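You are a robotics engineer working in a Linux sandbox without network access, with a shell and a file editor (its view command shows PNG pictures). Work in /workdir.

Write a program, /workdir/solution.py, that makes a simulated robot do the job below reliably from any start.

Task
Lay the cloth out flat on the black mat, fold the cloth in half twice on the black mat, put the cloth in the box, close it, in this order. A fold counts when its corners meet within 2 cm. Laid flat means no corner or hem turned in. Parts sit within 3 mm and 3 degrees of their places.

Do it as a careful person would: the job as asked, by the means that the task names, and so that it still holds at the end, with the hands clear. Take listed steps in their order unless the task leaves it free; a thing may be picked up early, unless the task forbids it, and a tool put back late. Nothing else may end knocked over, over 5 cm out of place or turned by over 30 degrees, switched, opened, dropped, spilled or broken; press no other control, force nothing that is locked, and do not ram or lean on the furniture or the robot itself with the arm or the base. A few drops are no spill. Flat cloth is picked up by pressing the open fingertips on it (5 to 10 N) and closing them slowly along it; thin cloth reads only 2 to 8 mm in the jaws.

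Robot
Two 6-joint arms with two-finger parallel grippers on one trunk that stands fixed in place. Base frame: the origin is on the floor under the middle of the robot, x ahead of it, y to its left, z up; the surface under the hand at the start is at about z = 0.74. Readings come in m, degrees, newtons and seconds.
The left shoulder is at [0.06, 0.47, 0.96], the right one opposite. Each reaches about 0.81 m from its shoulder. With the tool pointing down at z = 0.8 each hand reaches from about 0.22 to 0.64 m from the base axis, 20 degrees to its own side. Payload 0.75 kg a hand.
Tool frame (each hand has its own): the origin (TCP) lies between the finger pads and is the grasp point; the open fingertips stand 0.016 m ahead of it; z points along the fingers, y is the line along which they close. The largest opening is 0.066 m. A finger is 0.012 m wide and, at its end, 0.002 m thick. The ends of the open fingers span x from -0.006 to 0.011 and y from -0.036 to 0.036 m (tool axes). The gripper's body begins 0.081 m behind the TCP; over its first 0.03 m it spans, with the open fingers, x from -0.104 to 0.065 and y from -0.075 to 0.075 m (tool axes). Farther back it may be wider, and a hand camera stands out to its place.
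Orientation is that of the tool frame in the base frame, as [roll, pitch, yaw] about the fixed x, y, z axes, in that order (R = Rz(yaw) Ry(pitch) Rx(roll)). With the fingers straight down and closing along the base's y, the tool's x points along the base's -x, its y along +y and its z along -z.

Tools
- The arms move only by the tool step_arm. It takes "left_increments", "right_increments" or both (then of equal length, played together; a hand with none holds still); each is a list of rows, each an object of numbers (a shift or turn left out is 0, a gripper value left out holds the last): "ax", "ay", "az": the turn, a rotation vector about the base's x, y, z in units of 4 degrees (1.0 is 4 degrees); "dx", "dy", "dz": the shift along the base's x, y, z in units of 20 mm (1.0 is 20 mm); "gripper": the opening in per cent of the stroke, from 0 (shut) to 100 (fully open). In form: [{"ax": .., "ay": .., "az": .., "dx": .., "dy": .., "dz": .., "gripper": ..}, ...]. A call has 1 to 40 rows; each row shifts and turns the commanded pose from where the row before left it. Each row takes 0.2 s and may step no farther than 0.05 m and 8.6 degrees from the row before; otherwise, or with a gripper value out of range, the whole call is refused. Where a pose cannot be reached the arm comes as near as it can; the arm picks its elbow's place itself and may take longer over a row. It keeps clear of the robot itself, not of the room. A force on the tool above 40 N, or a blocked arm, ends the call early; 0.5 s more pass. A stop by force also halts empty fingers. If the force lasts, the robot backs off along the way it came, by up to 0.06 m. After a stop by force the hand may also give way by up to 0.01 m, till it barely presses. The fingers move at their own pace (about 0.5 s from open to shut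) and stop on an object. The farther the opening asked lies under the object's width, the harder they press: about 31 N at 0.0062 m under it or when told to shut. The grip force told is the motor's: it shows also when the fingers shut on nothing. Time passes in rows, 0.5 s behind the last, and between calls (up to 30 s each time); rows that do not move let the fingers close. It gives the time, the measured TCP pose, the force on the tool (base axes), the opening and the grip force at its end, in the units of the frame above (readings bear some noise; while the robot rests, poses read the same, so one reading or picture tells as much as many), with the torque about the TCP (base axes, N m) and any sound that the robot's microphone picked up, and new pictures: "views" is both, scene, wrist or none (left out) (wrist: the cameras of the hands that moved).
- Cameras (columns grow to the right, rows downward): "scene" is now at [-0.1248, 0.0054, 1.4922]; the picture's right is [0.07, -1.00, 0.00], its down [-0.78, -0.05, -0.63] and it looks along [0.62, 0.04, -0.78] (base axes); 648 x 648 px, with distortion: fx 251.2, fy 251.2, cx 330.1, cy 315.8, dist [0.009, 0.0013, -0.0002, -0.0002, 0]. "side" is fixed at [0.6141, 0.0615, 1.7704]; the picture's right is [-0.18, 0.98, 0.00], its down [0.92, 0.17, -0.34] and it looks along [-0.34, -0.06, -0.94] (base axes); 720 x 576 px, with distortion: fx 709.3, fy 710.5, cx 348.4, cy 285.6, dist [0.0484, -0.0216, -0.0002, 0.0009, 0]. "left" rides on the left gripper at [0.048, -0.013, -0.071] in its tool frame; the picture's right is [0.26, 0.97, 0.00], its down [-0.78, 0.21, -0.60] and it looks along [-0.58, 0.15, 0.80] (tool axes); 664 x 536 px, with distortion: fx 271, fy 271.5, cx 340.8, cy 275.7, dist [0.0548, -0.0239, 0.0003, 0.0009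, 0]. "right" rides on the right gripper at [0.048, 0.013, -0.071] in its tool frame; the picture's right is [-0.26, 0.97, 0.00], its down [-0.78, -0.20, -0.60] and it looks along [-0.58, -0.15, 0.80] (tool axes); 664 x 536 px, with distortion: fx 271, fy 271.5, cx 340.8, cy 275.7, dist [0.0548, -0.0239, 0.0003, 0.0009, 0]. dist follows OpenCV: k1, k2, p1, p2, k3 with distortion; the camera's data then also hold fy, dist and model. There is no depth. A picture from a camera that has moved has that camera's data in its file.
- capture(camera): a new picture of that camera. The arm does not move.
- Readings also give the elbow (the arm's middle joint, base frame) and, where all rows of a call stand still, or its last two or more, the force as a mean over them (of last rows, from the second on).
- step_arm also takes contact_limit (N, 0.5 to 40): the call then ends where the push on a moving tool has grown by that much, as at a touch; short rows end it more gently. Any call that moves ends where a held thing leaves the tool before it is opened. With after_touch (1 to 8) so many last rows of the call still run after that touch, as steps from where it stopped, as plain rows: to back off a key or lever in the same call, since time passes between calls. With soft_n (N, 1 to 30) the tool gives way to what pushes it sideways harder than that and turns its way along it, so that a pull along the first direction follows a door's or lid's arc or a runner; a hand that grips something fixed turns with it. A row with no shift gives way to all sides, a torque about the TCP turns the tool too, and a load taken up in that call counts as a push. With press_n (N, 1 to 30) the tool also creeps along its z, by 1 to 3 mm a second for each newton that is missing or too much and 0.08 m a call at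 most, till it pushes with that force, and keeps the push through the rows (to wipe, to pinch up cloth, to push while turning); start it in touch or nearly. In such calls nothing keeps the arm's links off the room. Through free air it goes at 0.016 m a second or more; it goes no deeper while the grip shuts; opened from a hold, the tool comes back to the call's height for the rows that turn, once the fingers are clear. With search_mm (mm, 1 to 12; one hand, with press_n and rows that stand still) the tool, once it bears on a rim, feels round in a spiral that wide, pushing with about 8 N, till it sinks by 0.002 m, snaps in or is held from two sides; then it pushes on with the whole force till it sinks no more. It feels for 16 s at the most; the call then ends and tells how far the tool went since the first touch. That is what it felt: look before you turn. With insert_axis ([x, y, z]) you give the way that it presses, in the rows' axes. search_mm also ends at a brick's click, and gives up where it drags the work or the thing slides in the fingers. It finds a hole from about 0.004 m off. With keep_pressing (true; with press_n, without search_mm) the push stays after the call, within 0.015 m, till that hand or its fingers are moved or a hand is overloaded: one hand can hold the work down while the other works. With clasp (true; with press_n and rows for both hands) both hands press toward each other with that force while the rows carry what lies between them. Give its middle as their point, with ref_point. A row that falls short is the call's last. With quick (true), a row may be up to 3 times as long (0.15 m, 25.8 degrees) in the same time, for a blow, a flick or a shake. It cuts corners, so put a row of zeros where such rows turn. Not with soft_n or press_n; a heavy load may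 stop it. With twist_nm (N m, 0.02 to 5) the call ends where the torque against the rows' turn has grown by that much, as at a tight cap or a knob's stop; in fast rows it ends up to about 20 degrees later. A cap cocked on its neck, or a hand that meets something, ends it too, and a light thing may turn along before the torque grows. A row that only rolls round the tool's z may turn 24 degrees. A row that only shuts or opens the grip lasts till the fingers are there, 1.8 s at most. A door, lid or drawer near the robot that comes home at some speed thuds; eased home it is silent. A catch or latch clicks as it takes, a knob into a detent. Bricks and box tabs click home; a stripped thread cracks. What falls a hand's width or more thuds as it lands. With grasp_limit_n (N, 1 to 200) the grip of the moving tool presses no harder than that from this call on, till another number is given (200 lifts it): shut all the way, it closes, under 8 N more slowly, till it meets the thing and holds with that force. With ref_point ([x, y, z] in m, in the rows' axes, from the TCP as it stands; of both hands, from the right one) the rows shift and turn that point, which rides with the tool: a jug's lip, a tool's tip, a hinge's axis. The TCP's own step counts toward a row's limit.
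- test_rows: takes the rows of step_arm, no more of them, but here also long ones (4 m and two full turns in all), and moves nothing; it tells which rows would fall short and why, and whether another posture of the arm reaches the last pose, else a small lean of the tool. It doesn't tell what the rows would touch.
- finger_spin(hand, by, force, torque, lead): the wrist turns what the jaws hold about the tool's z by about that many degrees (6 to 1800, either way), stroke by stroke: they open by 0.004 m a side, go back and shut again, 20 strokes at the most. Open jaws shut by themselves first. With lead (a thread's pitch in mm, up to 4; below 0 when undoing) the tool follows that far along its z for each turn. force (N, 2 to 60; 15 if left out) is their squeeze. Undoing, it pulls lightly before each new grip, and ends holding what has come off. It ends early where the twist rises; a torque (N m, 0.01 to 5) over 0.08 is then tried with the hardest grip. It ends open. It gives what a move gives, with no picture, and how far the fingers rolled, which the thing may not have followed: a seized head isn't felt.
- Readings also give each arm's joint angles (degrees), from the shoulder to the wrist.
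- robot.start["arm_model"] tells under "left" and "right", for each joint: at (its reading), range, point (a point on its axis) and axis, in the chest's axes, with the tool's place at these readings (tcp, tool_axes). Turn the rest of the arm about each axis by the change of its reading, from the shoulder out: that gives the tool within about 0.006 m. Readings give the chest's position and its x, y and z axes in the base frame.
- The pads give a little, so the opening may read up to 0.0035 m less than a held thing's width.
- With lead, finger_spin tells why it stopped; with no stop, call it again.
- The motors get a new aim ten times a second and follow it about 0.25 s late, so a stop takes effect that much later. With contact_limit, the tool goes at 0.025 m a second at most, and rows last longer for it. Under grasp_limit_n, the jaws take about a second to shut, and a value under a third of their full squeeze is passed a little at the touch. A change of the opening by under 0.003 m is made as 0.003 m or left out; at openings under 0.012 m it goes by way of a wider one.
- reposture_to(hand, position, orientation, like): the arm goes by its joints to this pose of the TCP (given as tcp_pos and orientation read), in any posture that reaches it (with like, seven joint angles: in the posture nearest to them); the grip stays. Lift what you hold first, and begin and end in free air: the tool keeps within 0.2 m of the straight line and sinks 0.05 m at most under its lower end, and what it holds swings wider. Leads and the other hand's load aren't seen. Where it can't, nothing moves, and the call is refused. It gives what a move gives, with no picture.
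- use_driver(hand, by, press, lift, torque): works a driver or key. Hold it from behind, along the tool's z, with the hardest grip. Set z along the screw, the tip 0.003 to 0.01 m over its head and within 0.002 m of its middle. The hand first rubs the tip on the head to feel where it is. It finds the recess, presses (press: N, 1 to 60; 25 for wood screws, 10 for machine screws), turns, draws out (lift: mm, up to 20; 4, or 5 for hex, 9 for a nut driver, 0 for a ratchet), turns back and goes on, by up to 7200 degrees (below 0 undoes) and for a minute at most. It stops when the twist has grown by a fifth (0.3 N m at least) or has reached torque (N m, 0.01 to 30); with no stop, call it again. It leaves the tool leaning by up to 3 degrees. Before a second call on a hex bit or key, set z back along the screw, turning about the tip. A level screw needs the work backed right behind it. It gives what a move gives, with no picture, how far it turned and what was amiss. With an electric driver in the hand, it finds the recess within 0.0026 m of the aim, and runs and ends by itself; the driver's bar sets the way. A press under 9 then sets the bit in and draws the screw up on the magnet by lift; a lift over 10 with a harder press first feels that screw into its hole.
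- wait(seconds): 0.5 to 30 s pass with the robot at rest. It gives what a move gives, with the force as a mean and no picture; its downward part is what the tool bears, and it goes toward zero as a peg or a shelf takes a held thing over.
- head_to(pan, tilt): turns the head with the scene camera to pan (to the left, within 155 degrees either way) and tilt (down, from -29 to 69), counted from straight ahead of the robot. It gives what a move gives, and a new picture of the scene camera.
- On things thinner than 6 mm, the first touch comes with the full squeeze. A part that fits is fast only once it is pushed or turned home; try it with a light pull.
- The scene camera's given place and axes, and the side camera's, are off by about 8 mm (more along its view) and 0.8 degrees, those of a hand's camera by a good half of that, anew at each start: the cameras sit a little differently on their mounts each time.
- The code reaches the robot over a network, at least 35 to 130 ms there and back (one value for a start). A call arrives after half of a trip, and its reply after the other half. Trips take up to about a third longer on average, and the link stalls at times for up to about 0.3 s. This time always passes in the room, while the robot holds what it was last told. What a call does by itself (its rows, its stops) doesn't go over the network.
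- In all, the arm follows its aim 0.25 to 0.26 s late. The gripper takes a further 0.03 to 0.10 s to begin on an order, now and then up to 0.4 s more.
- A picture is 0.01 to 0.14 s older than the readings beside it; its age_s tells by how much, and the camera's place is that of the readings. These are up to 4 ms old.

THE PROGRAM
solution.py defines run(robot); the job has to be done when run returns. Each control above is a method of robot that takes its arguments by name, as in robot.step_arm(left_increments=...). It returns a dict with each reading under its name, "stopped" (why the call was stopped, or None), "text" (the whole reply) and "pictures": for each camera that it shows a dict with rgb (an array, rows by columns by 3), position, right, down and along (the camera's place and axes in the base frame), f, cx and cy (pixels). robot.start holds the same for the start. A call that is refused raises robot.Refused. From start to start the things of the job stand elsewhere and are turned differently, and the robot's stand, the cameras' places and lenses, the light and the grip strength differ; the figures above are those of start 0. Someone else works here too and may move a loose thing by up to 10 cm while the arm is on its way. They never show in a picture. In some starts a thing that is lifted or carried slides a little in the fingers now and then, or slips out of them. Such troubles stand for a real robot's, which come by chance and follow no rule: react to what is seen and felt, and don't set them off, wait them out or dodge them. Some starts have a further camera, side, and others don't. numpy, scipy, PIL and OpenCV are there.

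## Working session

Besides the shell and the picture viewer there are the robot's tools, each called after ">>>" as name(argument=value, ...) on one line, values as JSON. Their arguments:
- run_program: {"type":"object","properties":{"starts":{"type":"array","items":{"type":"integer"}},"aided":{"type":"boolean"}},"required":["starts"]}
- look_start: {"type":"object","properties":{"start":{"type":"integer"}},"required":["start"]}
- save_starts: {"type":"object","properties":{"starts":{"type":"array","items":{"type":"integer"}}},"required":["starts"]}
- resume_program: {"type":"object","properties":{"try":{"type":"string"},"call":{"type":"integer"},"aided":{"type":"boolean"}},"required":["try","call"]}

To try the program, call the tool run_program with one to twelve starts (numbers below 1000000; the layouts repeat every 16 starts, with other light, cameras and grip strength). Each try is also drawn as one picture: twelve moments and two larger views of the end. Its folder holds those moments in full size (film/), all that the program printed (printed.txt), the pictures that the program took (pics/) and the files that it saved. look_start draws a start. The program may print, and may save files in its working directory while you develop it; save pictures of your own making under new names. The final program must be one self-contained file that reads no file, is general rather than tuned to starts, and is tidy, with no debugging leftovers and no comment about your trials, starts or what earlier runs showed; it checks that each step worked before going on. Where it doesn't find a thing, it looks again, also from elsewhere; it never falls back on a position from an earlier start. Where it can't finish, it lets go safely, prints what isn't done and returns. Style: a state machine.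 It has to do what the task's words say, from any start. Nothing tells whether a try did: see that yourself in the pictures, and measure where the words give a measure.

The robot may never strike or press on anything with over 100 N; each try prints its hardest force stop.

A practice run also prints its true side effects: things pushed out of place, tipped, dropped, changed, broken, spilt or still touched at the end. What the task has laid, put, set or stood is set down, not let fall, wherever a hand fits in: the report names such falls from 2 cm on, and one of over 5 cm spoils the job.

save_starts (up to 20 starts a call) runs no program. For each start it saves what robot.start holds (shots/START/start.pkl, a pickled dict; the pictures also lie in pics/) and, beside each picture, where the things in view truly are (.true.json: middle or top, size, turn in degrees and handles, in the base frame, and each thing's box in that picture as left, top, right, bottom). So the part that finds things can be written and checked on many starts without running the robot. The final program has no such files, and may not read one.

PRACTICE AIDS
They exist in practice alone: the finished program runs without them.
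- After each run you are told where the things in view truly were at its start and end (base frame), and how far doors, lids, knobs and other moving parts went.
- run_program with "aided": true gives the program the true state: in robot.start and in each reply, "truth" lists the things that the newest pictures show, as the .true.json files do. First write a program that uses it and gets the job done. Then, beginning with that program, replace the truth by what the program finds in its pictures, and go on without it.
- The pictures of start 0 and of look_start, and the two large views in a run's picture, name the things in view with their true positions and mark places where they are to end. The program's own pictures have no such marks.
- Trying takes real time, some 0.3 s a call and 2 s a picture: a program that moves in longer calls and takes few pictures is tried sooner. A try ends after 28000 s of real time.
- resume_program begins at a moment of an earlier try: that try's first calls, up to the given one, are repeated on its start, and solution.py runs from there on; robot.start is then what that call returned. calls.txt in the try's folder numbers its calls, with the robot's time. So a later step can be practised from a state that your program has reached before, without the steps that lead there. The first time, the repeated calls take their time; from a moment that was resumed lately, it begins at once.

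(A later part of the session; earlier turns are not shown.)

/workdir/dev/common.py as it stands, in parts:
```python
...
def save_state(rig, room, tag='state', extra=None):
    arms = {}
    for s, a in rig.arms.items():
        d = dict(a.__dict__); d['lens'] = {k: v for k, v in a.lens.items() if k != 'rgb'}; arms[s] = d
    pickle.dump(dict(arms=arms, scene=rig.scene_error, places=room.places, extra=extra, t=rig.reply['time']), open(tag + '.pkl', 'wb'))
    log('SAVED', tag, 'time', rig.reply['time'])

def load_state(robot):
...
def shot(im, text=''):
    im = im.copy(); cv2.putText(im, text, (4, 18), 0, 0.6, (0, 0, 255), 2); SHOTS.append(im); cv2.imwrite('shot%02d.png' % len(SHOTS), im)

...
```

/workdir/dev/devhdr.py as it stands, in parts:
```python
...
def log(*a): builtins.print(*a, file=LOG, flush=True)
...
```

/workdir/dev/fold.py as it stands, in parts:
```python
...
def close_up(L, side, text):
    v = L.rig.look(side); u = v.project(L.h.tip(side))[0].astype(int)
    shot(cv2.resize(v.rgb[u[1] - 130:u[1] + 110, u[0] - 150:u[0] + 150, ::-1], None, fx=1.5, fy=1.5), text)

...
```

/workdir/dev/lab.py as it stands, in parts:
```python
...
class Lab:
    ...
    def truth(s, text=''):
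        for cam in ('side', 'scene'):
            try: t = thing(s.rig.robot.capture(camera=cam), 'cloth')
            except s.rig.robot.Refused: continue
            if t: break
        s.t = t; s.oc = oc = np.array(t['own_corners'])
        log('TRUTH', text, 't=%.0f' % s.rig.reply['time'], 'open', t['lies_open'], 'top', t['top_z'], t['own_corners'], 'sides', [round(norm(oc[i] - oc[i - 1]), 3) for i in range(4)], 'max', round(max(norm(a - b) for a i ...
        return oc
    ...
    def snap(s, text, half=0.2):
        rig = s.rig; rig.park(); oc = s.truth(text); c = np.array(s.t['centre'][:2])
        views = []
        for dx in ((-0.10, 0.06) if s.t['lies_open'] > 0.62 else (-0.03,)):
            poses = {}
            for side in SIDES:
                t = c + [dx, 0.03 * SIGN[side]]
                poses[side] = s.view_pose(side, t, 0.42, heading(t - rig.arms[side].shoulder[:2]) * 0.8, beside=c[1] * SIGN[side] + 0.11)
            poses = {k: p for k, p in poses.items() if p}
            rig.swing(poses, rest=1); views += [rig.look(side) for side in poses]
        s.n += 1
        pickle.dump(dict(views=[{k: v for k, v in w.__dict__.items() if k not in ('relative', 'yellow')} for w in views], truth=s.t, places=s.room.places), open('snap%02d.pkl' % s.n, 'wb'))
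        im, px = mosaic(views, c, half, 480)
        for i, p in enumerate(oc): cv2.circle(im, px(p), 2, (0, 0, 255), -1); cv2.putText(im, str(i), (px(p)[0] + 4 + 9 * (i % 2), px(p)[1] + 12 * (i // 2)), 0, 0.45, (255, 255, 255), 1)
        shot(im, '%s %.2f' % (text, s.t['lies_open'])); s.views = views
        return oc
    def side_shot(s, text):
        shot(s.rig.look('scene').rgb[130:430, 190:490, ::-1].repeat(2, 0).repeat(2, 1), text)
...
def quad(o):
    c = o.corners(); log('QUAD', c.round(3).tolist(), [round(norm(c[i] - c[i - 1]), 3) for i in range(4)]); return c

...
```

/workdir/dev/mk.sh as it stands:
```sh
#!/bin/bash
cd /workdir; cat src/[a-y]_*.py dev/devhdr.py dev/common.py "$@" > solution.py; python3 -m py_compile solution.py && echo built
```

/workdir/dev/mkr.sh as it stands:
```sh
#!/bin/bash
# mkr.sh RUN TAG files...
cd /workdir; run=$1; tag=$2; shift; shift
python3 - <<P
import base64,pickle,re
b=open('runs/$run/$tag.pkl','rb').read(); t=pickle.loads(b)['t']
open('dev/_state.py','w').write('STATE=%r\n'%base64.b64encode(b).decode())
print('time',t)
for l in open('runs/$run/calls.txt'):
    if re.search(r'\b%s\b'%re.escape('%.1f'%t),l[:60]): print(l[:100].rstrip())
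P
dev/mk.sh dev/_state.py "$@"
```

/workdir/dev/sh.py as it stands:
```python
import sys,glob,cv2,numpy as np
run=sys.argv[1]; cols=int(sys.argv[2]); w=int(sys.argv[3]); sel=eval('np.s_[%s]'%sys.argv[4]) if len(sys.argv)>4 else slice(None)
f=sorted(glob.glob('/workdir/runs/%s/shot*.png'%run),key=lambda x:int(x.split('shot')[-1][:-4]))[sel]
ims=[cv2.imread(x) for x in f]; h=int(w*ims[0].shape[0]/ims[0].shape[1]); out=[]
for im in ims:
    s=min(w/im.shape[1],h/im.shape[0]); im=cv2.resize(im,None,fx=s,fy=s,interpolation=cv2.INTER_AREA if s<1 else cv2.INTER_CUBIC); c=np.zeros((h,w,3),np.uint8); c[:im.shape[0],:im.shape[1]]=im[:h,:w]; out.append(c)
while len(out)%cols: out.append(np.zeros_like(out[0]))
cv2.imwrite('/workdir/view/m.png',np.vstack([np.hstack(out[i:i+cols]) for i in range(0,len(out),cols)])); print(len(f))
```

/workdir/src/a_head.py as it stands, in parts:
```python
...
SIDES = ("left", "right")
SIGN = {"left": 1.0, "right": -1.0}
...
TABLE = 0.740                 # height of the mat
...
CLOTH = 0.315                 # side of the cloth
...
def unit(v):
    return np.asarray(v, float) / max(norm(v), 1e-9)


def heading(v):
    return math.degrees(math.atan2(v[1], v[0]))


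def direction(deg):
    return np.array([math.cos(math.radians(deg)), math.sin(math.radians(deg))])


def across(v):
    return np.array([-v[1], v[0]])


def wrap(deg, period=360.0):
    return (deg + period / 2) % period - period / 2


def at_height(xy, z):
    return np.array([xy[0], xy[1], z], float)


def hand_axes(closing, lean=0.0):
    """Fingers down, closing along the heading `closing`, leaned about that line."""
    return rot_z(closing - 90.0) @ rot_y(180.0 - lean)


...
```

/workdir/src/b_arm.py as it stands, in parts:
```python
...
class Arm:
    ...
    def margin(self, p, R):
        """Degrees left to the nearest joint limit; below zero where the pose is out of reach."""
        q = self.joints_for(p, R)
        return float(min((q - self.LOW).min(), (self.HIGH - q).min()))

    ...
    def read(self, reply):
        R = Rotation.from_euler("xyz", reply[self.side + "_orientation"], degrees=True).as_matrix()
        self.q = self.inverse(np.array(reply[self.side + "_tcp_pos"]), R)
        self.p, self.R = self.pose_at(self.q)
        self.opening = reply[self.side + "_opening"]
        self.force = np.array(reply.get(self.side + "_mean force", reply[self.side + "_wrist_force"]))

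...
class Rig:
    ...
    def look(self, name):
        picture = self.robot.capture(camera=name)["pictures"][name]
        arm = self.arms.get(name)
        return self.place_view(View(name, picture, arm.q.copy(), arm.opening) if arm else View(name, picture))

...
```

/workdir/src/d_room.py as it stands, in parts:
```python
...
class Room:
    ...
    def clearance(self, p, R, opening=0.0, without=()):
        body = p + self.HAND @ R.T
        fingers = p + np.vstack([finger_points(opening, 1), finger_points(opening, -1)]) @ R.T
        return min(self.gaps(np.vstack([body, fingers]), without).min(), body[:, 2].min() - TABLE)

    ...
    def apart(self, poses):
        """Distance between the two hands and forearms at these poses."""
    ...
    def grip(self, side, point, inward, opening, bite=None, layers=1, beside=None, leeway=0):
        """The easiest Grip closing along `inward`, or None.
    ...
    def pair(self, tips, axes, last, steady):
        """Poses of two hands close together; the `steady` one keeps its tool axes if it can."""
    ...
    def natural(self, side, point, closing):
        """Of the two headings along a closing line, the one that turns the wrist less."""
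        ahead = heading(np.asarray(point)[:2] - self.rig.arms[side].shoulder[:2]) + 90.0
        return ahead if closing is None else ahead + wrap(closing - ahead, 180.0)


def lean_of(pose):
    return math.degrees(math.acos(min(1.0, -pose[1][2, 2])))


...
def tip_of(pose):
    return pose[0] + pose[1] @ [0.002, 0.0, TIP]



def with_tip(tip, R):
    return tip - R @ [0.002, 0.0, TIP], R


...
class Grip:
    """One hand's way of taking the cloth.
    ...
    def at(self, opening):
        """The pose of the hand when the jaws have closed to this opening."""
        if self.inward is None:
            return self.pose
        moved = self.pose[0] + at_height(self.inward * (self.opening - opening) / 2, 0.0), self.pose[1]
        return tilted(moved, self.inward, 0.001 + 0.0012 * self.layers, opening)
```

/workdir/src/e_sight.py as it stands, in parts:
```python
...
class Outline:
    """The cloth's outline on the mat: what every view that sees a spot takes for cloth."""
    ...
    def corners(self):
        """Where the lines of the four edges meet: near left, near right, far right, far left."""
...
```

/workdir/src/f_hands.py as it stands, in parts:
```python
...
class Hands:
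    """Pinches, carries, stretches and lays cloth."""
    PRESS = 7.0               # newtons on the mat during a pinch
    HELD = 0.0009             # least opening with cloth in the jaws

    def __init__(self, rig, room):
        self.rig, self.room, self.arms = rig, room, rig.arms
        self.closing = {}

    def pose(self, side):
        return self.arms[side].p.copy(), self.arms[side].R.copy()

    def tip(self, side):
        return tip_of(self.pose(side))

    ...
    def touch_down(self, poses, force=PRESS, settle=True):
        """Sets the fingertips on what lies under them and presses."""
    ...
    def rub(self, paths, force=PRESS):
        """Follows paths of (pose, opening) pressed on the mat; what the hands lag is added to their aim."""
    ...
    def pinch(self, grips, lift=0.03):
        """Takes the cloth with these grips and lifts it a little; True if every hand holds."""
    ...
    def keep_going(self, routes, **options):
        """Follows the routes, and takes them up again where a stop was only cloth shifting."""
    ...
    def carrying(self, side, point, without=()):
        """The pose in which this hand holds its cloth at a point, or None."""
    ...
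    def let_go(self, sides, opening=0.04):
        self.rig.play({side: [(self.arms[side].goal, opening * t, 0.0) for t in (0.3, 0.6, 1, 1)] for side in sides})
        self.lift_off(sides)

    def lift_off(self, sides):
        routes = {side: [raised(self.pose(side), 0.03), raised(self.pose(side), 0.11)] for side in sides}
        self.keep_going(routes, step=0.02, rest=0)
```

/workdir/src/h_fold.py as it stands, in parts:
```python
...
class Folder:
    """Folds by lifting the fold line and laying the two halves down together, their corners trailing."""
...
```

```bash
cd /workdir && dev/lg runs/028_start7/log.txt; python3 dev/sh.py 028_start7 4 440
```

```text
TRUTH fold1 t=484 open 0.5 top 0.756 [[0.303, 0.069, 0.741], [0.298, 0.065, 0.741], [0.293, -0.25, 0.742], [0.294, -0.246, 0.741]] sides [0.315, 0.006, 0.315, 0.004] max 0.319
QUAD [[0.286, 0.07], [0.293, -0.253], [0.447, -0.251], [0.451, 0.058]] [0.166, 0.324, 0.154, 0.309]
 rub {'right': [-0.7, 0.7, -3.4, 0.0233, 5]}
 rub {'right': [0.2, 0.2, -3.3, 0.0019, 4]}
 rub {'right': [-0.0, 0.2, -3.1, 0.0019, 11]}
 PINCH {'right': (0.0019, 0)}
 rub {'left': [9.7, -0.8, 1.5, 0.0206, 11]}
 rub {'left': [1.4, 3.8, -0.3, 0.0031, 14]}
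 rub {'left': [1.2, 3.4, -0.4, 0.0031, 7]}
 PINCH {'left': (0.0029, 12)}
 leans [[16, 12], [17, 12], [17, 12], [17, 12], [17, 12], [17, 12], [17, 12], [17, 12], [17, 12], [23, 0], [21, 12]] roll [0, 0, 0, 0, 0, 0, 0, 0, 12, 30]
TRUTH fold2 [0.0029, 0.0019] t=529 open 0.13 top 0.936 [[0.313, 0.03, 0.783], [0.312, 0.037, 0.81], [0.233, 0.005, 0.791], [0.245, 0.014, 0.796]] sides [0.071, 0.028, 0.087, 0.016] max 0.087
TRUTH fold2 [0.0029, 0.0019] t=531 open 0.15 top 0.895 [[0.324, 0.023, 0.743], [0.328, 0.03, 0.764], [0.242, 0.002, 0.746], [0.253, 0.011, 0.749]] sides [0.072, 0.022, 0.092, 0.015] max 0.092
TRUTH fold2 [0.0029, 0.0019] t=534 open 0.13 top 0.887 [[0.368, 0.033, 0.748], [0.394, 0.037, 0.758], [0.328, -0.002, 0.741], [0.351, 0.013, 0.742]] sides [0.027, 0.028, 0.079, 0.027] max 0.079
TRUTH fold2 [0.0029, 0.0019] t=538 open 0.25 top 0.777 [[0.402, 0.038, 0.747], [0.43, 0.042, 0.751], [0.373, 0.007, 0.741], [0.396, 0.022, 0.741]] sides [0.018, 0.029, 0.068, 0.027] max 0.068
TRUTH fold2 t=552 open 0.25 top 0.782 [[0.402, 0.038, 0.747], [0.429, 0.042, 0.751], [0.37, 0.008, 0.741], [0.396, 0.023, 0.741]] sides [0.017, 0.028, 0.069, 0.03] max 0.069
SAVED f2 time 554.9
QUAD [[0.356, 0.045], [0.403, -0.14], [0.552, -0.113], [0.545, 0.024]] [0.19, 0.191, 0.151, 0.137]
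 rub {'left': [2.5, -1.5, 1.4, 0.0305, 0]}
 rub {'left': [3.4, -0.9, 1.6, 0.0, 11]}
 rub {'left': [0.7, 1.5, 1.3, 0.0, 12]}
 PINCH {'left': (0.0, 0)}
TRUTH box t=578 open 0.25 top 0.782 [[0.402, 0.037, 0.749], [0.43, 0.041, 0.752], [0.371, 0.007, 0.741], [0.398, 0.021, 0.741]] sides [0.018, 0.028, 0.069, 0.03] max 0.069
9
```

View /workdir/view/m.png

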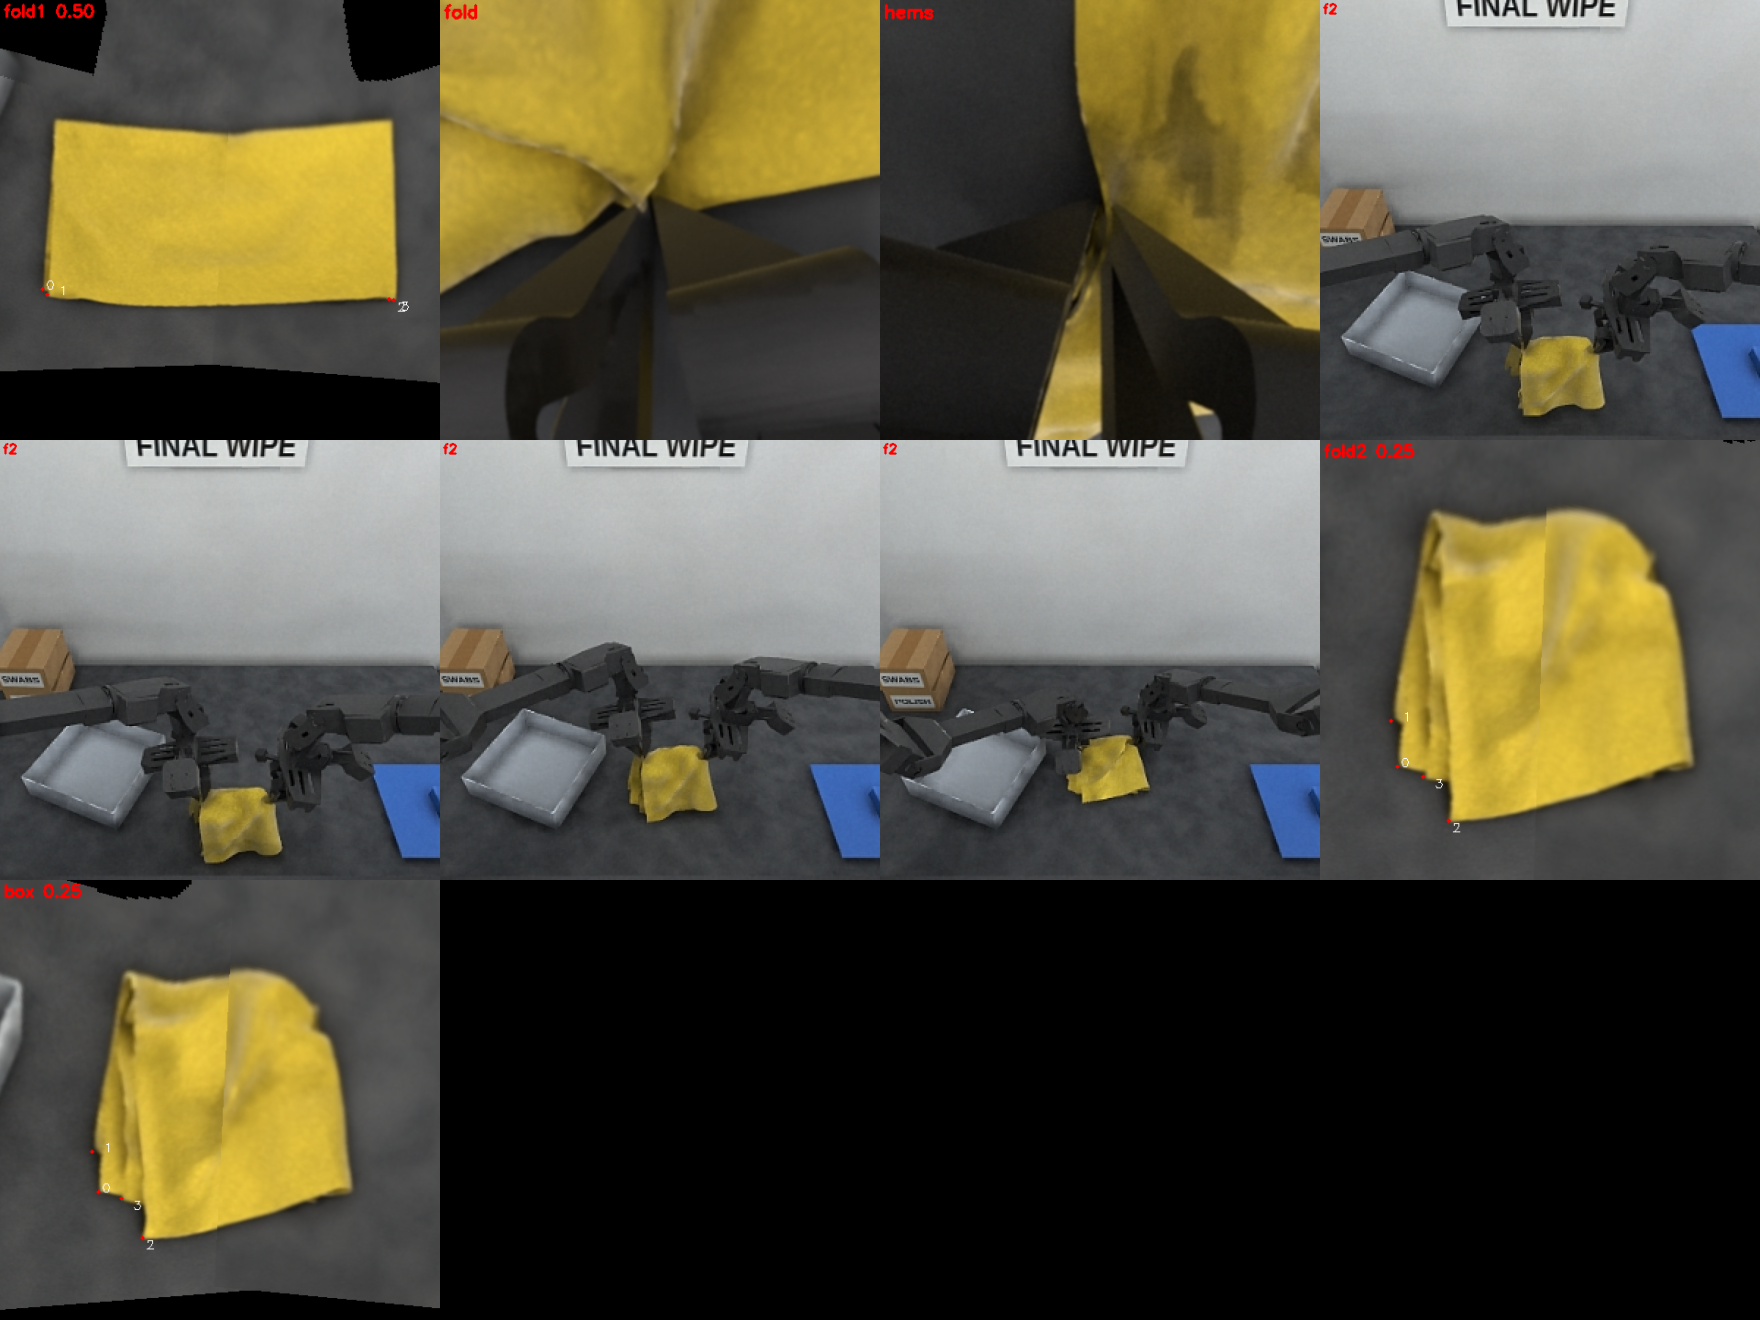

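```bash
cd /workdir && cp src/h_fold.py old/h_fold_v2.py && cat > dev/z.py <<'E'
def once(s, corners, yaw=60.0, P=(0.285, -0.085)):
    hands, room = s.hands, s.room
    middles = {"left": (corners[0] + corners[3]) / 2, "right": (corners[1] + corners[2]) / 2}
    line = unit(middles["left"] - middles["right"])
    grips = [room.grip(side, middles[side] - SIGN[side] * line * 0.012, across(line), 0.05) for side in SIDES]
    if not hands.pinch(grips): return False
    span = hands.span(); mid = (hands.tip('left') + hands.tip('right'))[:2] / 2
    h0 = heading(hands.tip("left") - hands.tip("right")); twist = wrap(90 + yaw - h0)
    u = direction(yaw); v = across(u)
    end = np.array(P) + u * (s.HALF - 0.006) - v * s.HALF
    start = end - u * 0.19
    c0 = dict(hands.closing)
    way = [(mid, 0.86, 0), (mid, 0.92, 0)] + [(mid + (start - mid) * t, 0.92, twist * t) for t in (0.25, 0.5, 0.75, 1)]
    way += [(end - u * a, z, twist) for a, z in ((0.16, 0.875), (0.04, 0.775), (0, 0.752))]
    route = {k: [] for k in SIDES}
    for p, z, a in way:
        for k in SIDES:
            hands.closing[k] = c0[k] + a
            route[k].append(hands.carrying(k, at_height(p + SIGN[k] * direction(h0 + a) * span / 2, z)))
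    log('leans', {k: [p and round(lean_of(p)) for p in r] for k, r in route.items()})
    hands.keep_going({k: r[:-3] for k, r in route.items()}, step=0.015, twist=4.0)
    JOB.truth('hang1')
    hands.keep_going({k: r[-3:] for k, r in route.items()}, step=0.015)
    hands.let_go(SIDES, 0.045)
    return True
Folder.once = once
E
cat > dev/e18.py <<'E'
def run(robot):
    global JOB
    rig, room, _ = load_state(robot); JOB = L = Lab(rig, room); F = Folder(rig, room, L.h); L.snap('begin')
    F.once(quad(Outline(L.views))); L.snap('fold1'); quad(Outline(L.views)); save_state(rig, room, 'f1')
E
dev/mkr.sh 026_start7 flat dev/lab.py dev/z.py dev/e18.py
```

```text
time 427.9
251 427.9 s step_arm
built
```

>>> resume_program(try="026_start7", call=253, aided=true)

```text
start 7: the program ran to its end; ended at 463 s after 25 calls; force stops 0; side effects: wipe cloth is still touched; picture: runs/029_start7/film.png
truly, at the start (base frame, m): cloth middle [0.44, -0.002, 0.765], its own corners [[0.339, 0.046, 0.741], [0.424, -0.017, 0.741], [0.452, -0.08, 0.758], [0.436, 0.087, 0.741]], 22% lying open; black mat top [0.483, -0.02, 0.74], turned -90.0 degrees; box top [0.452, 0.231, 0.744], turned 157.0 degrees; cloth box middle [0.452, 0.231, 0.77], turned 157.0 degrees; box lid middle [0.443, -0.403, 0.759], turned -180.0 degrees
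truly, at the end (base frame, m): cloth middle [0.339, -0.386, 0.857], its own corners [[0.442, -0.355, 0.747], [0.292, -0.309, 0.741], [0.296, -0.453, 0.867], [0.296, -0.471, 0.875]], 20% lying open; black mat top [0.483, -0.02, 0.74], turned -90.0 degrees; box top [0.452, 0.231, 0.744], turned 157.0 degrees; cloth box middle [0.452, 0.231, 0.77], turned 157.0 degrees; box lid middle [0.358, -0.471, 0.759], turned -180.0 degrees
```

```bash
cd /workdir && dev/lg runs/029_start7/log.txt; python3 dev/sh.py 029_start7 2 440; tail -4 runs/029_start7/calls.txt | cut -c1-80
```

```text
TRUTH begin t=432 open 1.0 top 0.755 [[0.583, 0.026, 0.749], [0.288, 0.015, 0.741], [0.281, -0.295, 0.741], [0.591, -0.28, 0.754]] sides [0.306, 0.295, 0.31, 0.311] max 0.441
QUAD [[0.27, 0.018], [0.281, -0.296], [0.596, -0.288], [0.587, 0.029]] [0.317, 0.314, 0.314, 0.317]
 rub {'left': [-0.8, -0.1, -4.3, 0.0254, 2], 'right': [0.2, -0.9, -3.9, 0.0238, 3]}
 rub {'left': [-0.8, -0.6, -4.3, 0.0, -1], 'right': [0.2, 0.1, -3.9, 0.0024, 3]}
 rub {'left': [0.3, 0.5, -4.6, 0.0, -1], 'right': [-0.0, 0.0, -3.9, 0.0024, 3]}
 PINCH {'left': (0.0, 3), 'right': (0.0024, 0)}
TRUTH fold1 t=459 open 0.2 top 1.019 [[0.442, -0.355, 0.747], [0.292, -0.309, 0.741], [0.298, -0.448, 0.867], [0.297, -0.469, 0.875]] sides [0.225, 0.157, 0.188, 0.022] max 0.225
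QUAD [[0.252, -0.331], [0.306, -0.638], [0.566, -0.638], [0.424, -0.304]] [0.174, 0.312, 0.26, 0.363]
SAVED f1 time 463.4
2
275 458.6 s step_arm
276 458.6 s capture
277 463.4 s step_arm
278 463.5 s capture
```

```bash
cd /workdir && sed -i 's/    if not hands.pinch(grips): return False/    if not hands.pinch(grips, lift=0.01): hands.let_go(SIDES); return False/' dev/z.py && cat > dev/e18.py <<'E'
def run(robot):
    global JOB
    rig, room, _ = load_state(robot); JOB = L = Lab(rig, room); F = Folder(rig, room, L.h); L.snap('begin')
    for _ in range(3):
        ok = F.once(quad(Outline(L.views))); L.snap('fold1')
        if ok: break
    quad(Outline(L.views)); save_state(rig, room, 'f1')
E
dev/mkr.sh 026_start7 flat dev/lab.py dev/z.py dev/e18.py
```

```text
time 427.9
251 427.9 s step_arm
built
```

>>> resume_program(try="026_start7", call=253, aided=true)

```text
start 7: the program ran to its end; ended at 483 s after 31 calls; force stops 0; side effects: none; picture: runs/030_start7/film.png
truly, at the start (base frame, m): cloth middle [0.44, -0.002, 0.765], its own corners [[0.339, 0.046, 0.741], [0.424, -0.017, 0.741], [0.452, -0.08, 0.758], [0.436, 0.087, 0.741]], 22% lying open; black mat top [0.483, -0.02, 0.74], turned -90.0 degrees; box top [0.452, 0.231, 0.744], turned 157.0 degrees; cloth box middle [0.452, 0.231, 0.77], turned 157.0 degrees; box lid middle [0.443, -0.403, 0.759], turned -180.0 degrees
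truly, at the end (base frame, m): cloth middle [0.463, -0.09, 0.743], its own corners [[0.291, -0.066, 0.741], [0.292, -0.072, 0.741], [0.563, -0.233, 0.742], [0.562, -0.227, 0.741]], 50% lying open; black mat top [0.483, -0.02, 0.74], turned -90.0 degrees; box top [0.452, 0.231, 0.744], turned 157.0 degrees; cloth box middle [0.452, 0.231, 0.77], turned 157.0 degrees; box lid middle [0.358, -0.471, 0.759], turned -180.0 degrees
```

```bash
cd /workdir && dev/lg runs/030_start7/log.txt; python3 dev/sh.py 030_start7 3 440; tail -4 runs/030_start7/calls.txt | cut -c1-80
```

```text
TRUTH begin t=432 open 1.0 top 0.755 [[0.583, 0.026, 0.749], [0.288, 0.015, 0.741], [0.281, -0.295, 0.741], [0.591, -0.28, 0.754]] sides [0.306, 0.295, 0.31, 0.311] max 0.441
QUAD [[0.27, 0.017], [0.281, -0.296], [0.596, -0.288], [0.587, 0.03]] [0.317, 0.314, 0.315, 0.318]
 rub {'left': [-1.2, -1.1, -1.1, 0.0245, 1], 'right': [0.6, 0.4, -4.2, 0.025, -3]}
 rub {'left': [0.1, 1.2, -2.0, 0.0024, 1], 'right': [-0.5, 0.0, -4.3, 0.0024, 2]}
 rub {'left': [0.7, -0.1, -1.8, 0.0024, -2], 'right': [-0.1, 0.3, -4.0, 0.0024, -2]}
 PINCH {'left': (0.0024, 3), 'right': (0.0024, 0)}
leans {'left': [3, 6, 3, 6, 9, 18, 9, 0, 0], 'right': [0, 0, 0, 0, 0, 0, 0, 12, 27]}
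TRUTH hang1 t=467 open 0.1 top 0.936 [[0.283, -0.098, 0.786], [0.27, -0.12, 0.789], [0.537, -0.277, 0.778], [0.54, -0.261, 0.78]] sides [0.304, 0.026, 0.31, 0.016] max 0.311
TRUTH fold1 t=479 open 0.5 top 0.756 [[0.291, -0.066, 0.741], [0.292, -0.072, 0.741], [0.563, -0.233, 0.742], [0.562, -0.227, 0.741]] sides [0.315, 0.006, 0.315, 0.006] max 0.319
QUAD [[0.357, 0.062], [0.314, -0.098], [0.567, -0.234], [0.647, -0.105]] [0.335, 0.166, 0.288, 0.152]
SAVED f1 time 482.4
2
281 479.3 s capture
282 482.4 s step_arm
283 482.5 s capture
284 482.6 s capture
```

```bash
cd /workdir && grep -l press_n dev/*.py old/*.py old/src_v1/* ; grep -h "press_n" dev/*.py | head; grep -h "rub {" runs/0[12]*/log.txt | head -60 | cut -c1-140; grep -c "" runs/030_start7/calls.txt; ls runs/030_start7
```

```text
dev/e1.py
dev/lib0.py
    r = b.move({'left': (None, None)}, n=8, press_n=7, views='wrist'); print(r['text'])
    b.move({h: (None, None)}, n=14, grip=np.r_[[g0]*4, np.linspace(g0, 0, 10)], press_n=n, still=2)
    rub {'left': [-0.1, 0.3, -2.5, 0.0262, 1], 'right': [-0.6, 0.2, -3.7, 0.0238, 3]}
    rub {'left': [-0.8, 0.2, -4.4, 0.0019, 0], 'right': [0.5, -0.1, -3.5, 0.0031, 8]}
    rub {'left': [-0.7, 0.0, -4.4, 0.0019, -2], 'right': [0.8, -0.2, -4.0, 0.0029, 1]}
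    rub {'right': [0.4, -0.8, -3.2, 0.0235, 10]}
    rub {'right': [-2.9, 4.6, -7.1, 0.0017, 8]}
    rub {'right': [-3.2, 4.4, -6.8, 0.0017, 18]}
    rub {'left': [8.5, 0.7, 1.4, 0.0226, 10]}
    rub {'left': [7.8, 5.6, -0.2, 0.0077, 14]}
    rub {'left': [2.3, 3.6, -0.1, 0.007, 8]}
    rub {'left': [14.2, 8.9, 1.3, 0.0259, 12]}
    rub {'left': [3.1, 1.4, -1.4, 0.0038, 8]}
    rub {'left': [0.1, 0.0, -1.2, 0.0038, 8]}
    rub {'right': [-0.7, 0.7, -3.4, 0.0233, 5]}
    rub {'right': [0.2, 0.2, -3.3, 0.0019, 4]}
    rub {'right': [-0.0, 0.2, -3.1, 0.0019, 11]}
    rub {'left': [9.7, -0.8, 1.5, 0.0206, 11]}
    rub {'left': [1.4, 3.8, -0.3, 0.0031, 14]}
    rub {'left': [1.2, 3.4, -0.4, 0.0031, 7]}
    rub {'left': [2.5, -1.5, 1.4, 0.0305, 0]}
    rub {'left': [3.4, -0.9, 1.6, 0.0, 11]}
    rub {'left': [0.7, 1.5, 1.3, 0.0, 12]}
    rub {'left': [-0.8, -0.1, -4.3, 0.0254, 2], 'right': [0.2, -0.9, -3.9, 0.0238, 3]}
    rub {'left': [-0.8, -0.6, -4.3, 0.0, -1], 'right': [0.2, 0.1, -3.9, 0.0024, 3]}
    rub {'left': [0.3, 0.5, -4.6, 0.0, -1], 'right': [-0.0, 0.0, -3.9, 0.0024, 3]}
284
calls.txt
f1.pkl
film
film.png
log.txt
pics
printed.txt
shot01.png
shot02.png
snap01.pkl
snap02.pkl
solution.py
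```

View /workdir/view/m.png

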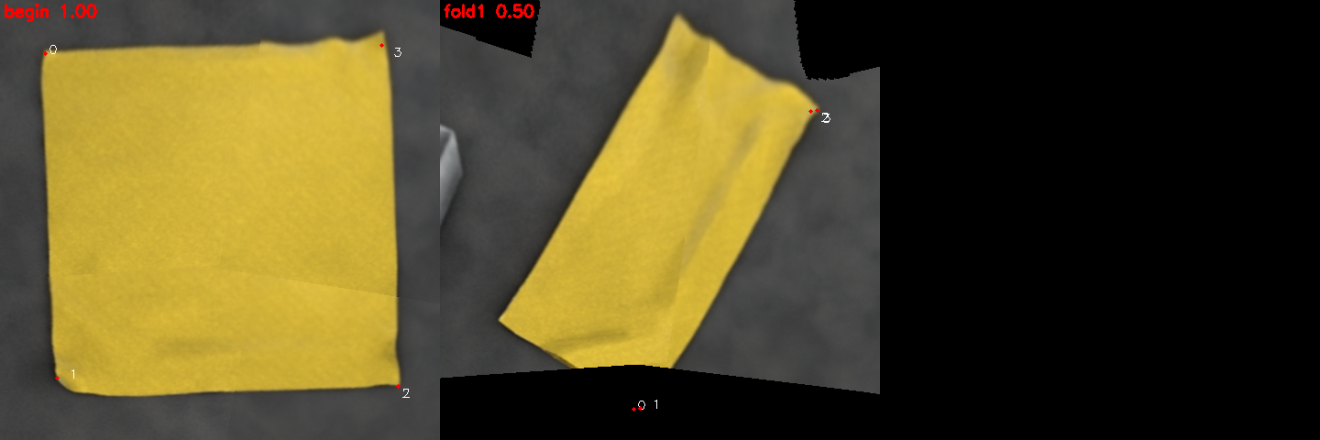

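```bash
cd /workdir && cat >> dev/z.py <<'E'

def twin_grips(room, points, inward, opening, bite, layers):
    options = {}
    for side in SIDES:
        options[side] = []
        middle = points[side] + inward[side] * (bite - opening / 2)
        for flip in (0, 1):
            closing = room.natural(side, middle, heading(inward[side]))
            closing -= math.copysign(180 * flip, closing - room.natural(side, middle, None))
            for lean in range(-30, 31, 3):
                p, R = with_tip(at_height(middle, TABLE + 0.008 * math.sin(math.radians(abs(lean)))), hand_axes(closing, lean))
                g = Grip(side, (p, R), closing, opening, inward[side], layers); g.cost = lean ** 2 + 10 * flip
                if all(room.rig.arms[side].margin(*g.at(o)) > 2.5 and room.clearance(*g.at(o), o) > 0.004 for o in (opening, 0)): options[side].append(g)
    for a, b in sorted(((a, b) for a in options['left'] for b in options['right']), key=lambda ab: ab[0].cost + ab[1].cost):
        if all(room.apart({'left': a.at(o), 'right': b.at(o)}) > 0.012 for o in (opening, 0)): return [a, b]

def twice(s, A, P, A2, P2, bite=0.035, release='pressed'):
    hands, room, rig = s.hands, s.room, s.rig
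    d = unit(A2 + P2 - A - P); e = unit(A - P)
    grips = twin_grips(room, {'left': A - e * 0.014, 'right': P + e * 0.012}, {k: d for k in SIDES}, bite + 0.012, bite, 2)
    log('grips', [(round(g.closing), round(lean_of(g.pose))) for g in grips])
    if not hands.pinch(grips, lift=0.01): hands.let_go(SIDES); return False
    JOB.close_up('left', 'A'); JOB.close_up('right', 'P'); JOB.truth('held')
    tips = {g.side: tip_of(g.at(0.0))[:2] for g in grips}; axes = {g.side: g.at(0.0)[1] for g in grips}
    def go(way, off={k: np.zeros(2) for k in SIDES}, **k):
        route = [{side: hands.pose(side) for side in SIDES}]
        for a, z in way:
            route.append(room.pair({side: at_height(tips[side] + off[side] + d * (a - bite), z) for side in SIDES}, axes, route[-1], None))
        log('  leans', [[round(lean_of(b[k])) for k in SIDES] for b in route])
        hands.keep_going({side: [poses[side] for poses in route[1:]] for side in SIDES}, step=0.015, twist=4.0, **k)
    L = CLOTH - bite
    go([(0.07, 0.85), (0.10, 0.97), (0.06, TABLE + L + 0.03), (0.02, TABLE + L + 0.03)], rest=3); JOB.truth('hang'); JOB.side_shot('hang')
    go([(0.04, TABLE + L - 0.01), (0.19, TABLE + L - 0.150)], rest=3); oc = JOB.truth('half')[:, :2]; JOB.side_shot('half')
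    V = [rig.look(k) for k in ('left', 'right', 'scene')]
    pickle.dump([{k: v for k, v in w.__dict__.items() if k not in ('relative', 'yellow')} for w in V], open('half.pkl', 'wb'))
    for v in V[:2]: shot(v.rgb[..., ::-1], v.name)
    tail = oc[np.argsort(JOB.oc[:, 2])[:2]].mean(0)
    off = {k: tail - P for k in SIDES}; log('tail off', off['left'] @ d, off['left'] @ e)
    go([(0.14, 0.855), (bite + 0.02, 0.785), (bite, 0.762)], off, rest=3); JOB.truth('over'); JOB.side_shot('over')
    land = {g.side: (g.at(0.0)[0] + at_height(off[g.side], 0.003), g.at(0.0)[1]) for g in grips}
    if release == 'pressed':
        hands.touch_down(land, 4.0, settle=False)
        opens = np.linspace(0, 0.05, 9)
        hands.rub({k: [((land[k][0] - at_height(d * o / 2, 0), land[k][1]), o) for o in opens] for k in SIDES}, 4.0)
        hands.lift_off(SIDES)
    else:
        hands.let_go(SIDES, 0.04)
    return True
Folder.twice = twice
Hands.PRESS = 9.0
E
python3 - <<'E'
s=open('/workdir/dev/lab.py').read()
s=s.replace("for dx in ((-0.10, 0.06) if s.t['lies_open'] > 0.62 else (-0.03,)):","for dx in ((-0.10, 0.06) if s.t['lies_open'] > 0.40 else (-0.05,)):")
open('/workdir/dev/lab.py','w').write(s)
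s=open('/workdir/src/f_hands.py').read()
s=s.replace("PRESS = 7.0 ","PRESS = 9.0 ")
open('/workdir/src/f_hands.py','w').write(s)
E
cat > dev/e19.py <<'E'
def run(robot):
    global JOB
    rig, room, _ = load_state(robot); JOB = L = Lab(rig, room); F = Folder(rig, room, L.h); L.snap('fold1')
    c = quad(Outline(L.views))
    F.twice(c[0], c[1], c[3], c[2]); L.snap('fold2', 0.14); save_state(rig, room, 'f2')
E
dev/mkr.sh 030_start7 f1 dev/lab.py dev/z.py dev/e19.py
```

```text
time 482.4
282 482.4 s step_arm
built
```

>>> resume_program(try="030_start7", call=284, aided=true)

```text
start 7: the program ran to its end; ended at 521 s after 31 calls; force stops 0; side effects: none; picture: runs/031_start7/film.png
truly, at the start (base frame, m): cloth middle [0.44, -0.002, 0.765], its own corners [[0.339, 0.046, 0.741], [0.424, -0.017, 0.741], [0.452, -0.08, 0.758], [0.436, 0.087, 0.741]], 22% lying open; black mat top [0.483, -0.02, 0.74], turned -90.0 degrees; box top [0.452, 0.231, 0.744], turned 157.0 degrees; cloth box middle [0.452, 0.231, 0.77], turned 157.0 degrees; box lid middle [0.443, -0.403, 0.759], turned -180.0 degrees
truly, at the end (base frame, m): cloth middle [0.464, -0.087, 0.744], its own corners [[0.296, -0.059, 0.741], [0.296, -0.062, 0.741], [0.559, -0.229, 0.741], [0.562, -0.227, 0.741]], 49% lying open; black mat top [0.483, -0.02, 0.74], turned -90.0 degrees; box top [0.452, 0.231, 0.744], turned 157.0 degrees; cloth box middle [0.452, 0.231, 0.77], turned 157.0 degrees; box lid middle [0.358, -0.471, 0.759], turned -180.0 degrees
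```

```bash
cd /workdir && dev/lg runs/031_start7/log.txt; python3 dev/sh.py 031_start7 5 380; tail -3 runs/031_start7/calls.txt | cut -c1-80
```

```text
TRUTH fold1 t=487 open 0.5 top 0.756 [[0.291, -0.066, 0.741], [0.292, -0.072, 0.741], [0.563, -0.233, 0.742], [0.562, -0.227, 0.741]] sides [0.315, 0.006, 0.315, 0.006] max 0.319
QUAD [[0.369, 0.053], [0.283, -0.081], [0.566, -0.234], [0.646, -0.105]] [0.319, 0.159, 0.322, 0.152]
grips [(151, 6), (151, 18)]
 rub {'left': [2.0, -1.4, 2.2, 0.0221, 5], 'right': [9.6, -4.5, 0.0, 0.024, 12]}
 rub {'left': [0.8, 2.5, -3.5, 0.0029, 10], 'right': [-0.8, 1.0, -0.7, 0.0, 4]}
 rub {'left': [-0.8, 1.9, -4.7, 0.0026, 6], 'right': [-1.5, 1.0, -0.3, 0.0, 7]}
 PINCH {'left': (0.0022, 6), 'right': (0.0, 18)}
TRUTH fold2 t=516 open 0.49 top 0.764 [[0.296, -0.059, 0.741], [0.296, -0.062, 0.741], [0.559, -0.229, 0.741], [0.562, -0.227, 0.741]] sides [0.315, 0.003, 0.312, 0.004] max 0.315
SAVED f2 time 521.0
2
313 521.0 s step_arm
314 521.0 s capture
315 521.1 s capture
```

View /workdir/view/m.png

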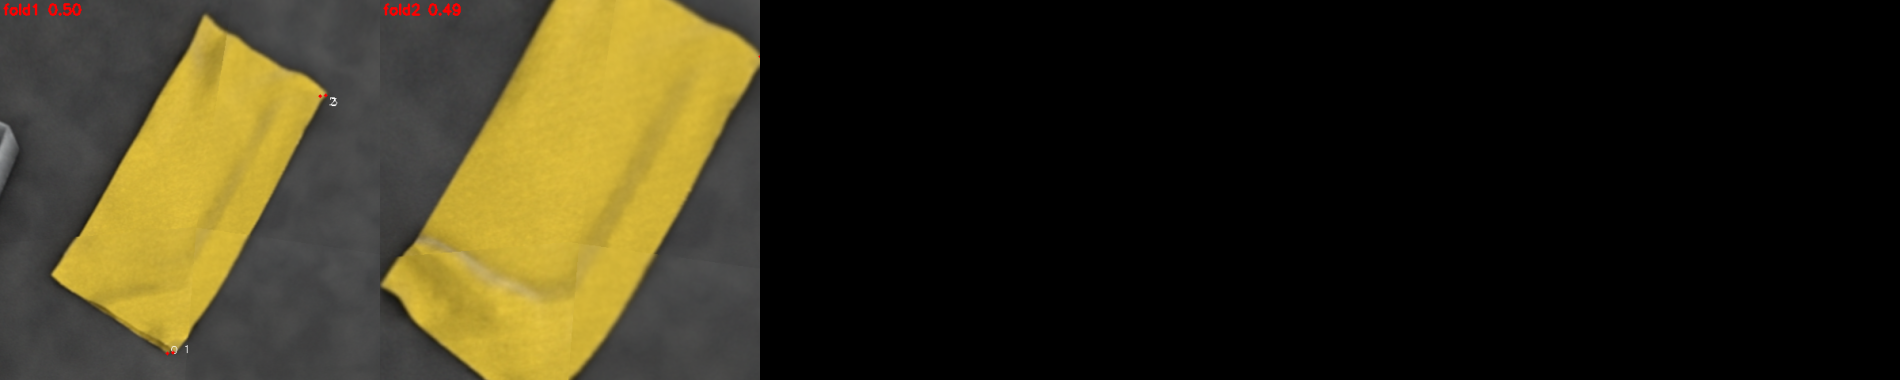

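```bash
cd /workdir && python3 - <<'E'
s=open('dev/z.py').read()
s=s.replace("g.cost = lean ** 2 + 10 * flip","g.cost = lean ** 2 * (4 if side == 'right' else 1) + 10 * flip")
s=s.replace("{'left': A - e * 0.014, 'right': P + e * 0.012}","{'left': A - e * 0.016, 'right': P + e * 0.016}")
s+='''
def real_tips(o):
    c = o.corners(); out = []
    for i in range(4):
        w = unit(unit(c[i] - c[i - 1]) + unit(c[i] - c[(i + 1) % 4]))
        out.append(o.rim[np.argmax(o.rim @ w)] + w * 0.002)
    log('TIPS', np.round(out, 3).tolist())
    return np.array(out)
'''
open('dev/z.py','w').write(s)
E
sed -i 's/c = quad(Outline(L.views))/c = real_tips(Outline(L.views))/' dev/e19.py; dev/mkr.sh 030_start7 f1 dev/lab.py dev/z.py dev/e19.py
```

```text
time 482.4
282 482.4 s step_arm
built
```

>>> resume_program(try="030_start7", call=284, aided=true)

```text
start 7: the program ran to its end; ended at 542 s after 50 calls; force stops 1, the hardest at 40 N; side effects: none; picture: runs/032_start7/film.png
truly, at the start (base frame, m): cloth middle [0.44, -0.002, 0.765], its own corners [[0.339, 0.046, 0.741], [0.424, -0.017, 0.741], [0.452, -0.08, 0.758], [0.436, 0.087, 0.741]], 22% lying open; black mat top [0.483, -0.02, 0.74], turned -90.0 degrees; box top [0.452, 0.231, 0.744], turned 157.0 degrees; cloth box middle [0.452, 0.231, 0.77], turned 157.0 degrees; box lid middle [0.443, -0.403, 0.759], turned -180.0 degrees
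truly, at the end (base frame, m): cloth middle [0.383, -0.051, 0.752], its own corners [[0.311, -0.074, 0.748], [0.326, -0.069, 0.755], [0.299, -0.113, 0.741], [0.31, -0.057, 0.741]], 24% lying open; black mat top [0.483, -0.02, 0.74], turned -90.0 degrees; box top [0.452, 0.231, 0.744], turned 157.0 degrees; cloth box middle [0.452, 0.231, 0.77], turned 157.0 degrees; box lid middle [0.358, -0.471, 0.759], turned -180.0 degrees
```

```bash
cd /workdir && dev/lg runs/032_start7/log.txt; python3 dev/sh.py 032_start7 5 380; tail -3 runs/032_start7/calls.txt | cut -c1-80
```

```text
TRUTH fold1 t=487 open 0.5 top 0.756 [[0.291, -0.066, 0.741], [0.292, -0.072, 0.741], [0.563, -0.233, 0.742], [0.562, -0.227, 0.741]] sides [0.315, 0.006, 0.315, 0.006] max 0.319
TIPS [[0.373, 0.057], [0.292, -0.074], [0.567, -0.235], [0.647, -0.105]]
grips [(150, 9), (150, 21)]
 rub {'left': [3.6, -2.8, 2.3, 0.0235, 0], 'right': [4.8, -1.3, -0.0, 0.0226, 10]}
 rub {'left': [0.8, 0.9, 0.9, 0.0058, 5], 'right': [0.7, -1.4, -1.8, 0.0048, 9]}
 rub {'left': [0.7, 0.8, 1.1, 0.0058, 9], 'right': [-1.8, 0.7, -1.9, 0.0043, 2]}
 PINCH {'left': (0.0017, 9), 'right': (0.0024, 21)}
TRUTH held t=509 open 0.45 top 0.78 [[0.323, -0.086, 0.768], [0.332, -0.075, 0.766], [0.549, -0.233, 0.741], [0.562, -0.227, 0.741]] sides [0.279, 0.014, 0.27, 0.014] max 0.279
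 leans [[15, 24], [15, 27], [19, 24], [19, 24], [19, 24]]
TRUTH hang t=516 open 0.07 top 1.075 [[0.314, -0.075, 1.063], [0.322, -0.064, 1.061], [0.271, -0.103, 0.779], [0.305, -0.069, 0.752]] sides [0.311, 0.014, 0.289, 0.055] max 0.311
 leans [[19, 25], [19, 24], [34, 24]]
TRUTH half t=520 open 0.31 top 0.891 [[0.457, -0.165, 0.879], [0.465, -0.153, 0.877], [0.313, -0.121, 0.741], [0.312, -0.063, 0.741]] sides [0.225, 0.015, 0.206, 0.058] max 0.225
tail off 0.0264 -0.0043
 leans [[34, 24], [27, 24], [21, 24], [21, 24]]
TRUTH over t=525 open 0.24 top 0.789 [[0.342, -0.104, 0.773], [0.351, -0.093, 0.771], [0.314, -0.121, 0.741], [0.312, -0.061, 0.741]] sides [0.061, 0.014, 0.055, 0.06] max 0.061
 rub {'left': [0.6, -1.7, 2.3, 0.0247, 0], 'right': [-5.0, 5.5, -2.3, 0.024, 9]}
 rub {'left': [-3.4, -0.0, -0.3, 0.0494, 0], 'right': [-2.1, -0.3, -4.6, 0.0494, 8]}
 rub {'left': [-0.5, -1.6, -0.2, 0.0494, 1], 'right': [2.9, -3.1, -4.5, 0.0499, 0]}
TRUTH fold2 t=538 open 0.24 top 0.78 [[0.311, -0.074, 0.748], [0.326, -0.069, 0.755], [0.299, -0.113, 0.741], [0.31, -0.057, 0.741]] sides [0.018, 0.017, 0.053, 0.057] max 0.057
SAVED f2 time 541.5
9
332 541.5 s step_arm
333 541.6 s capture
334 541.6 s capture
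```

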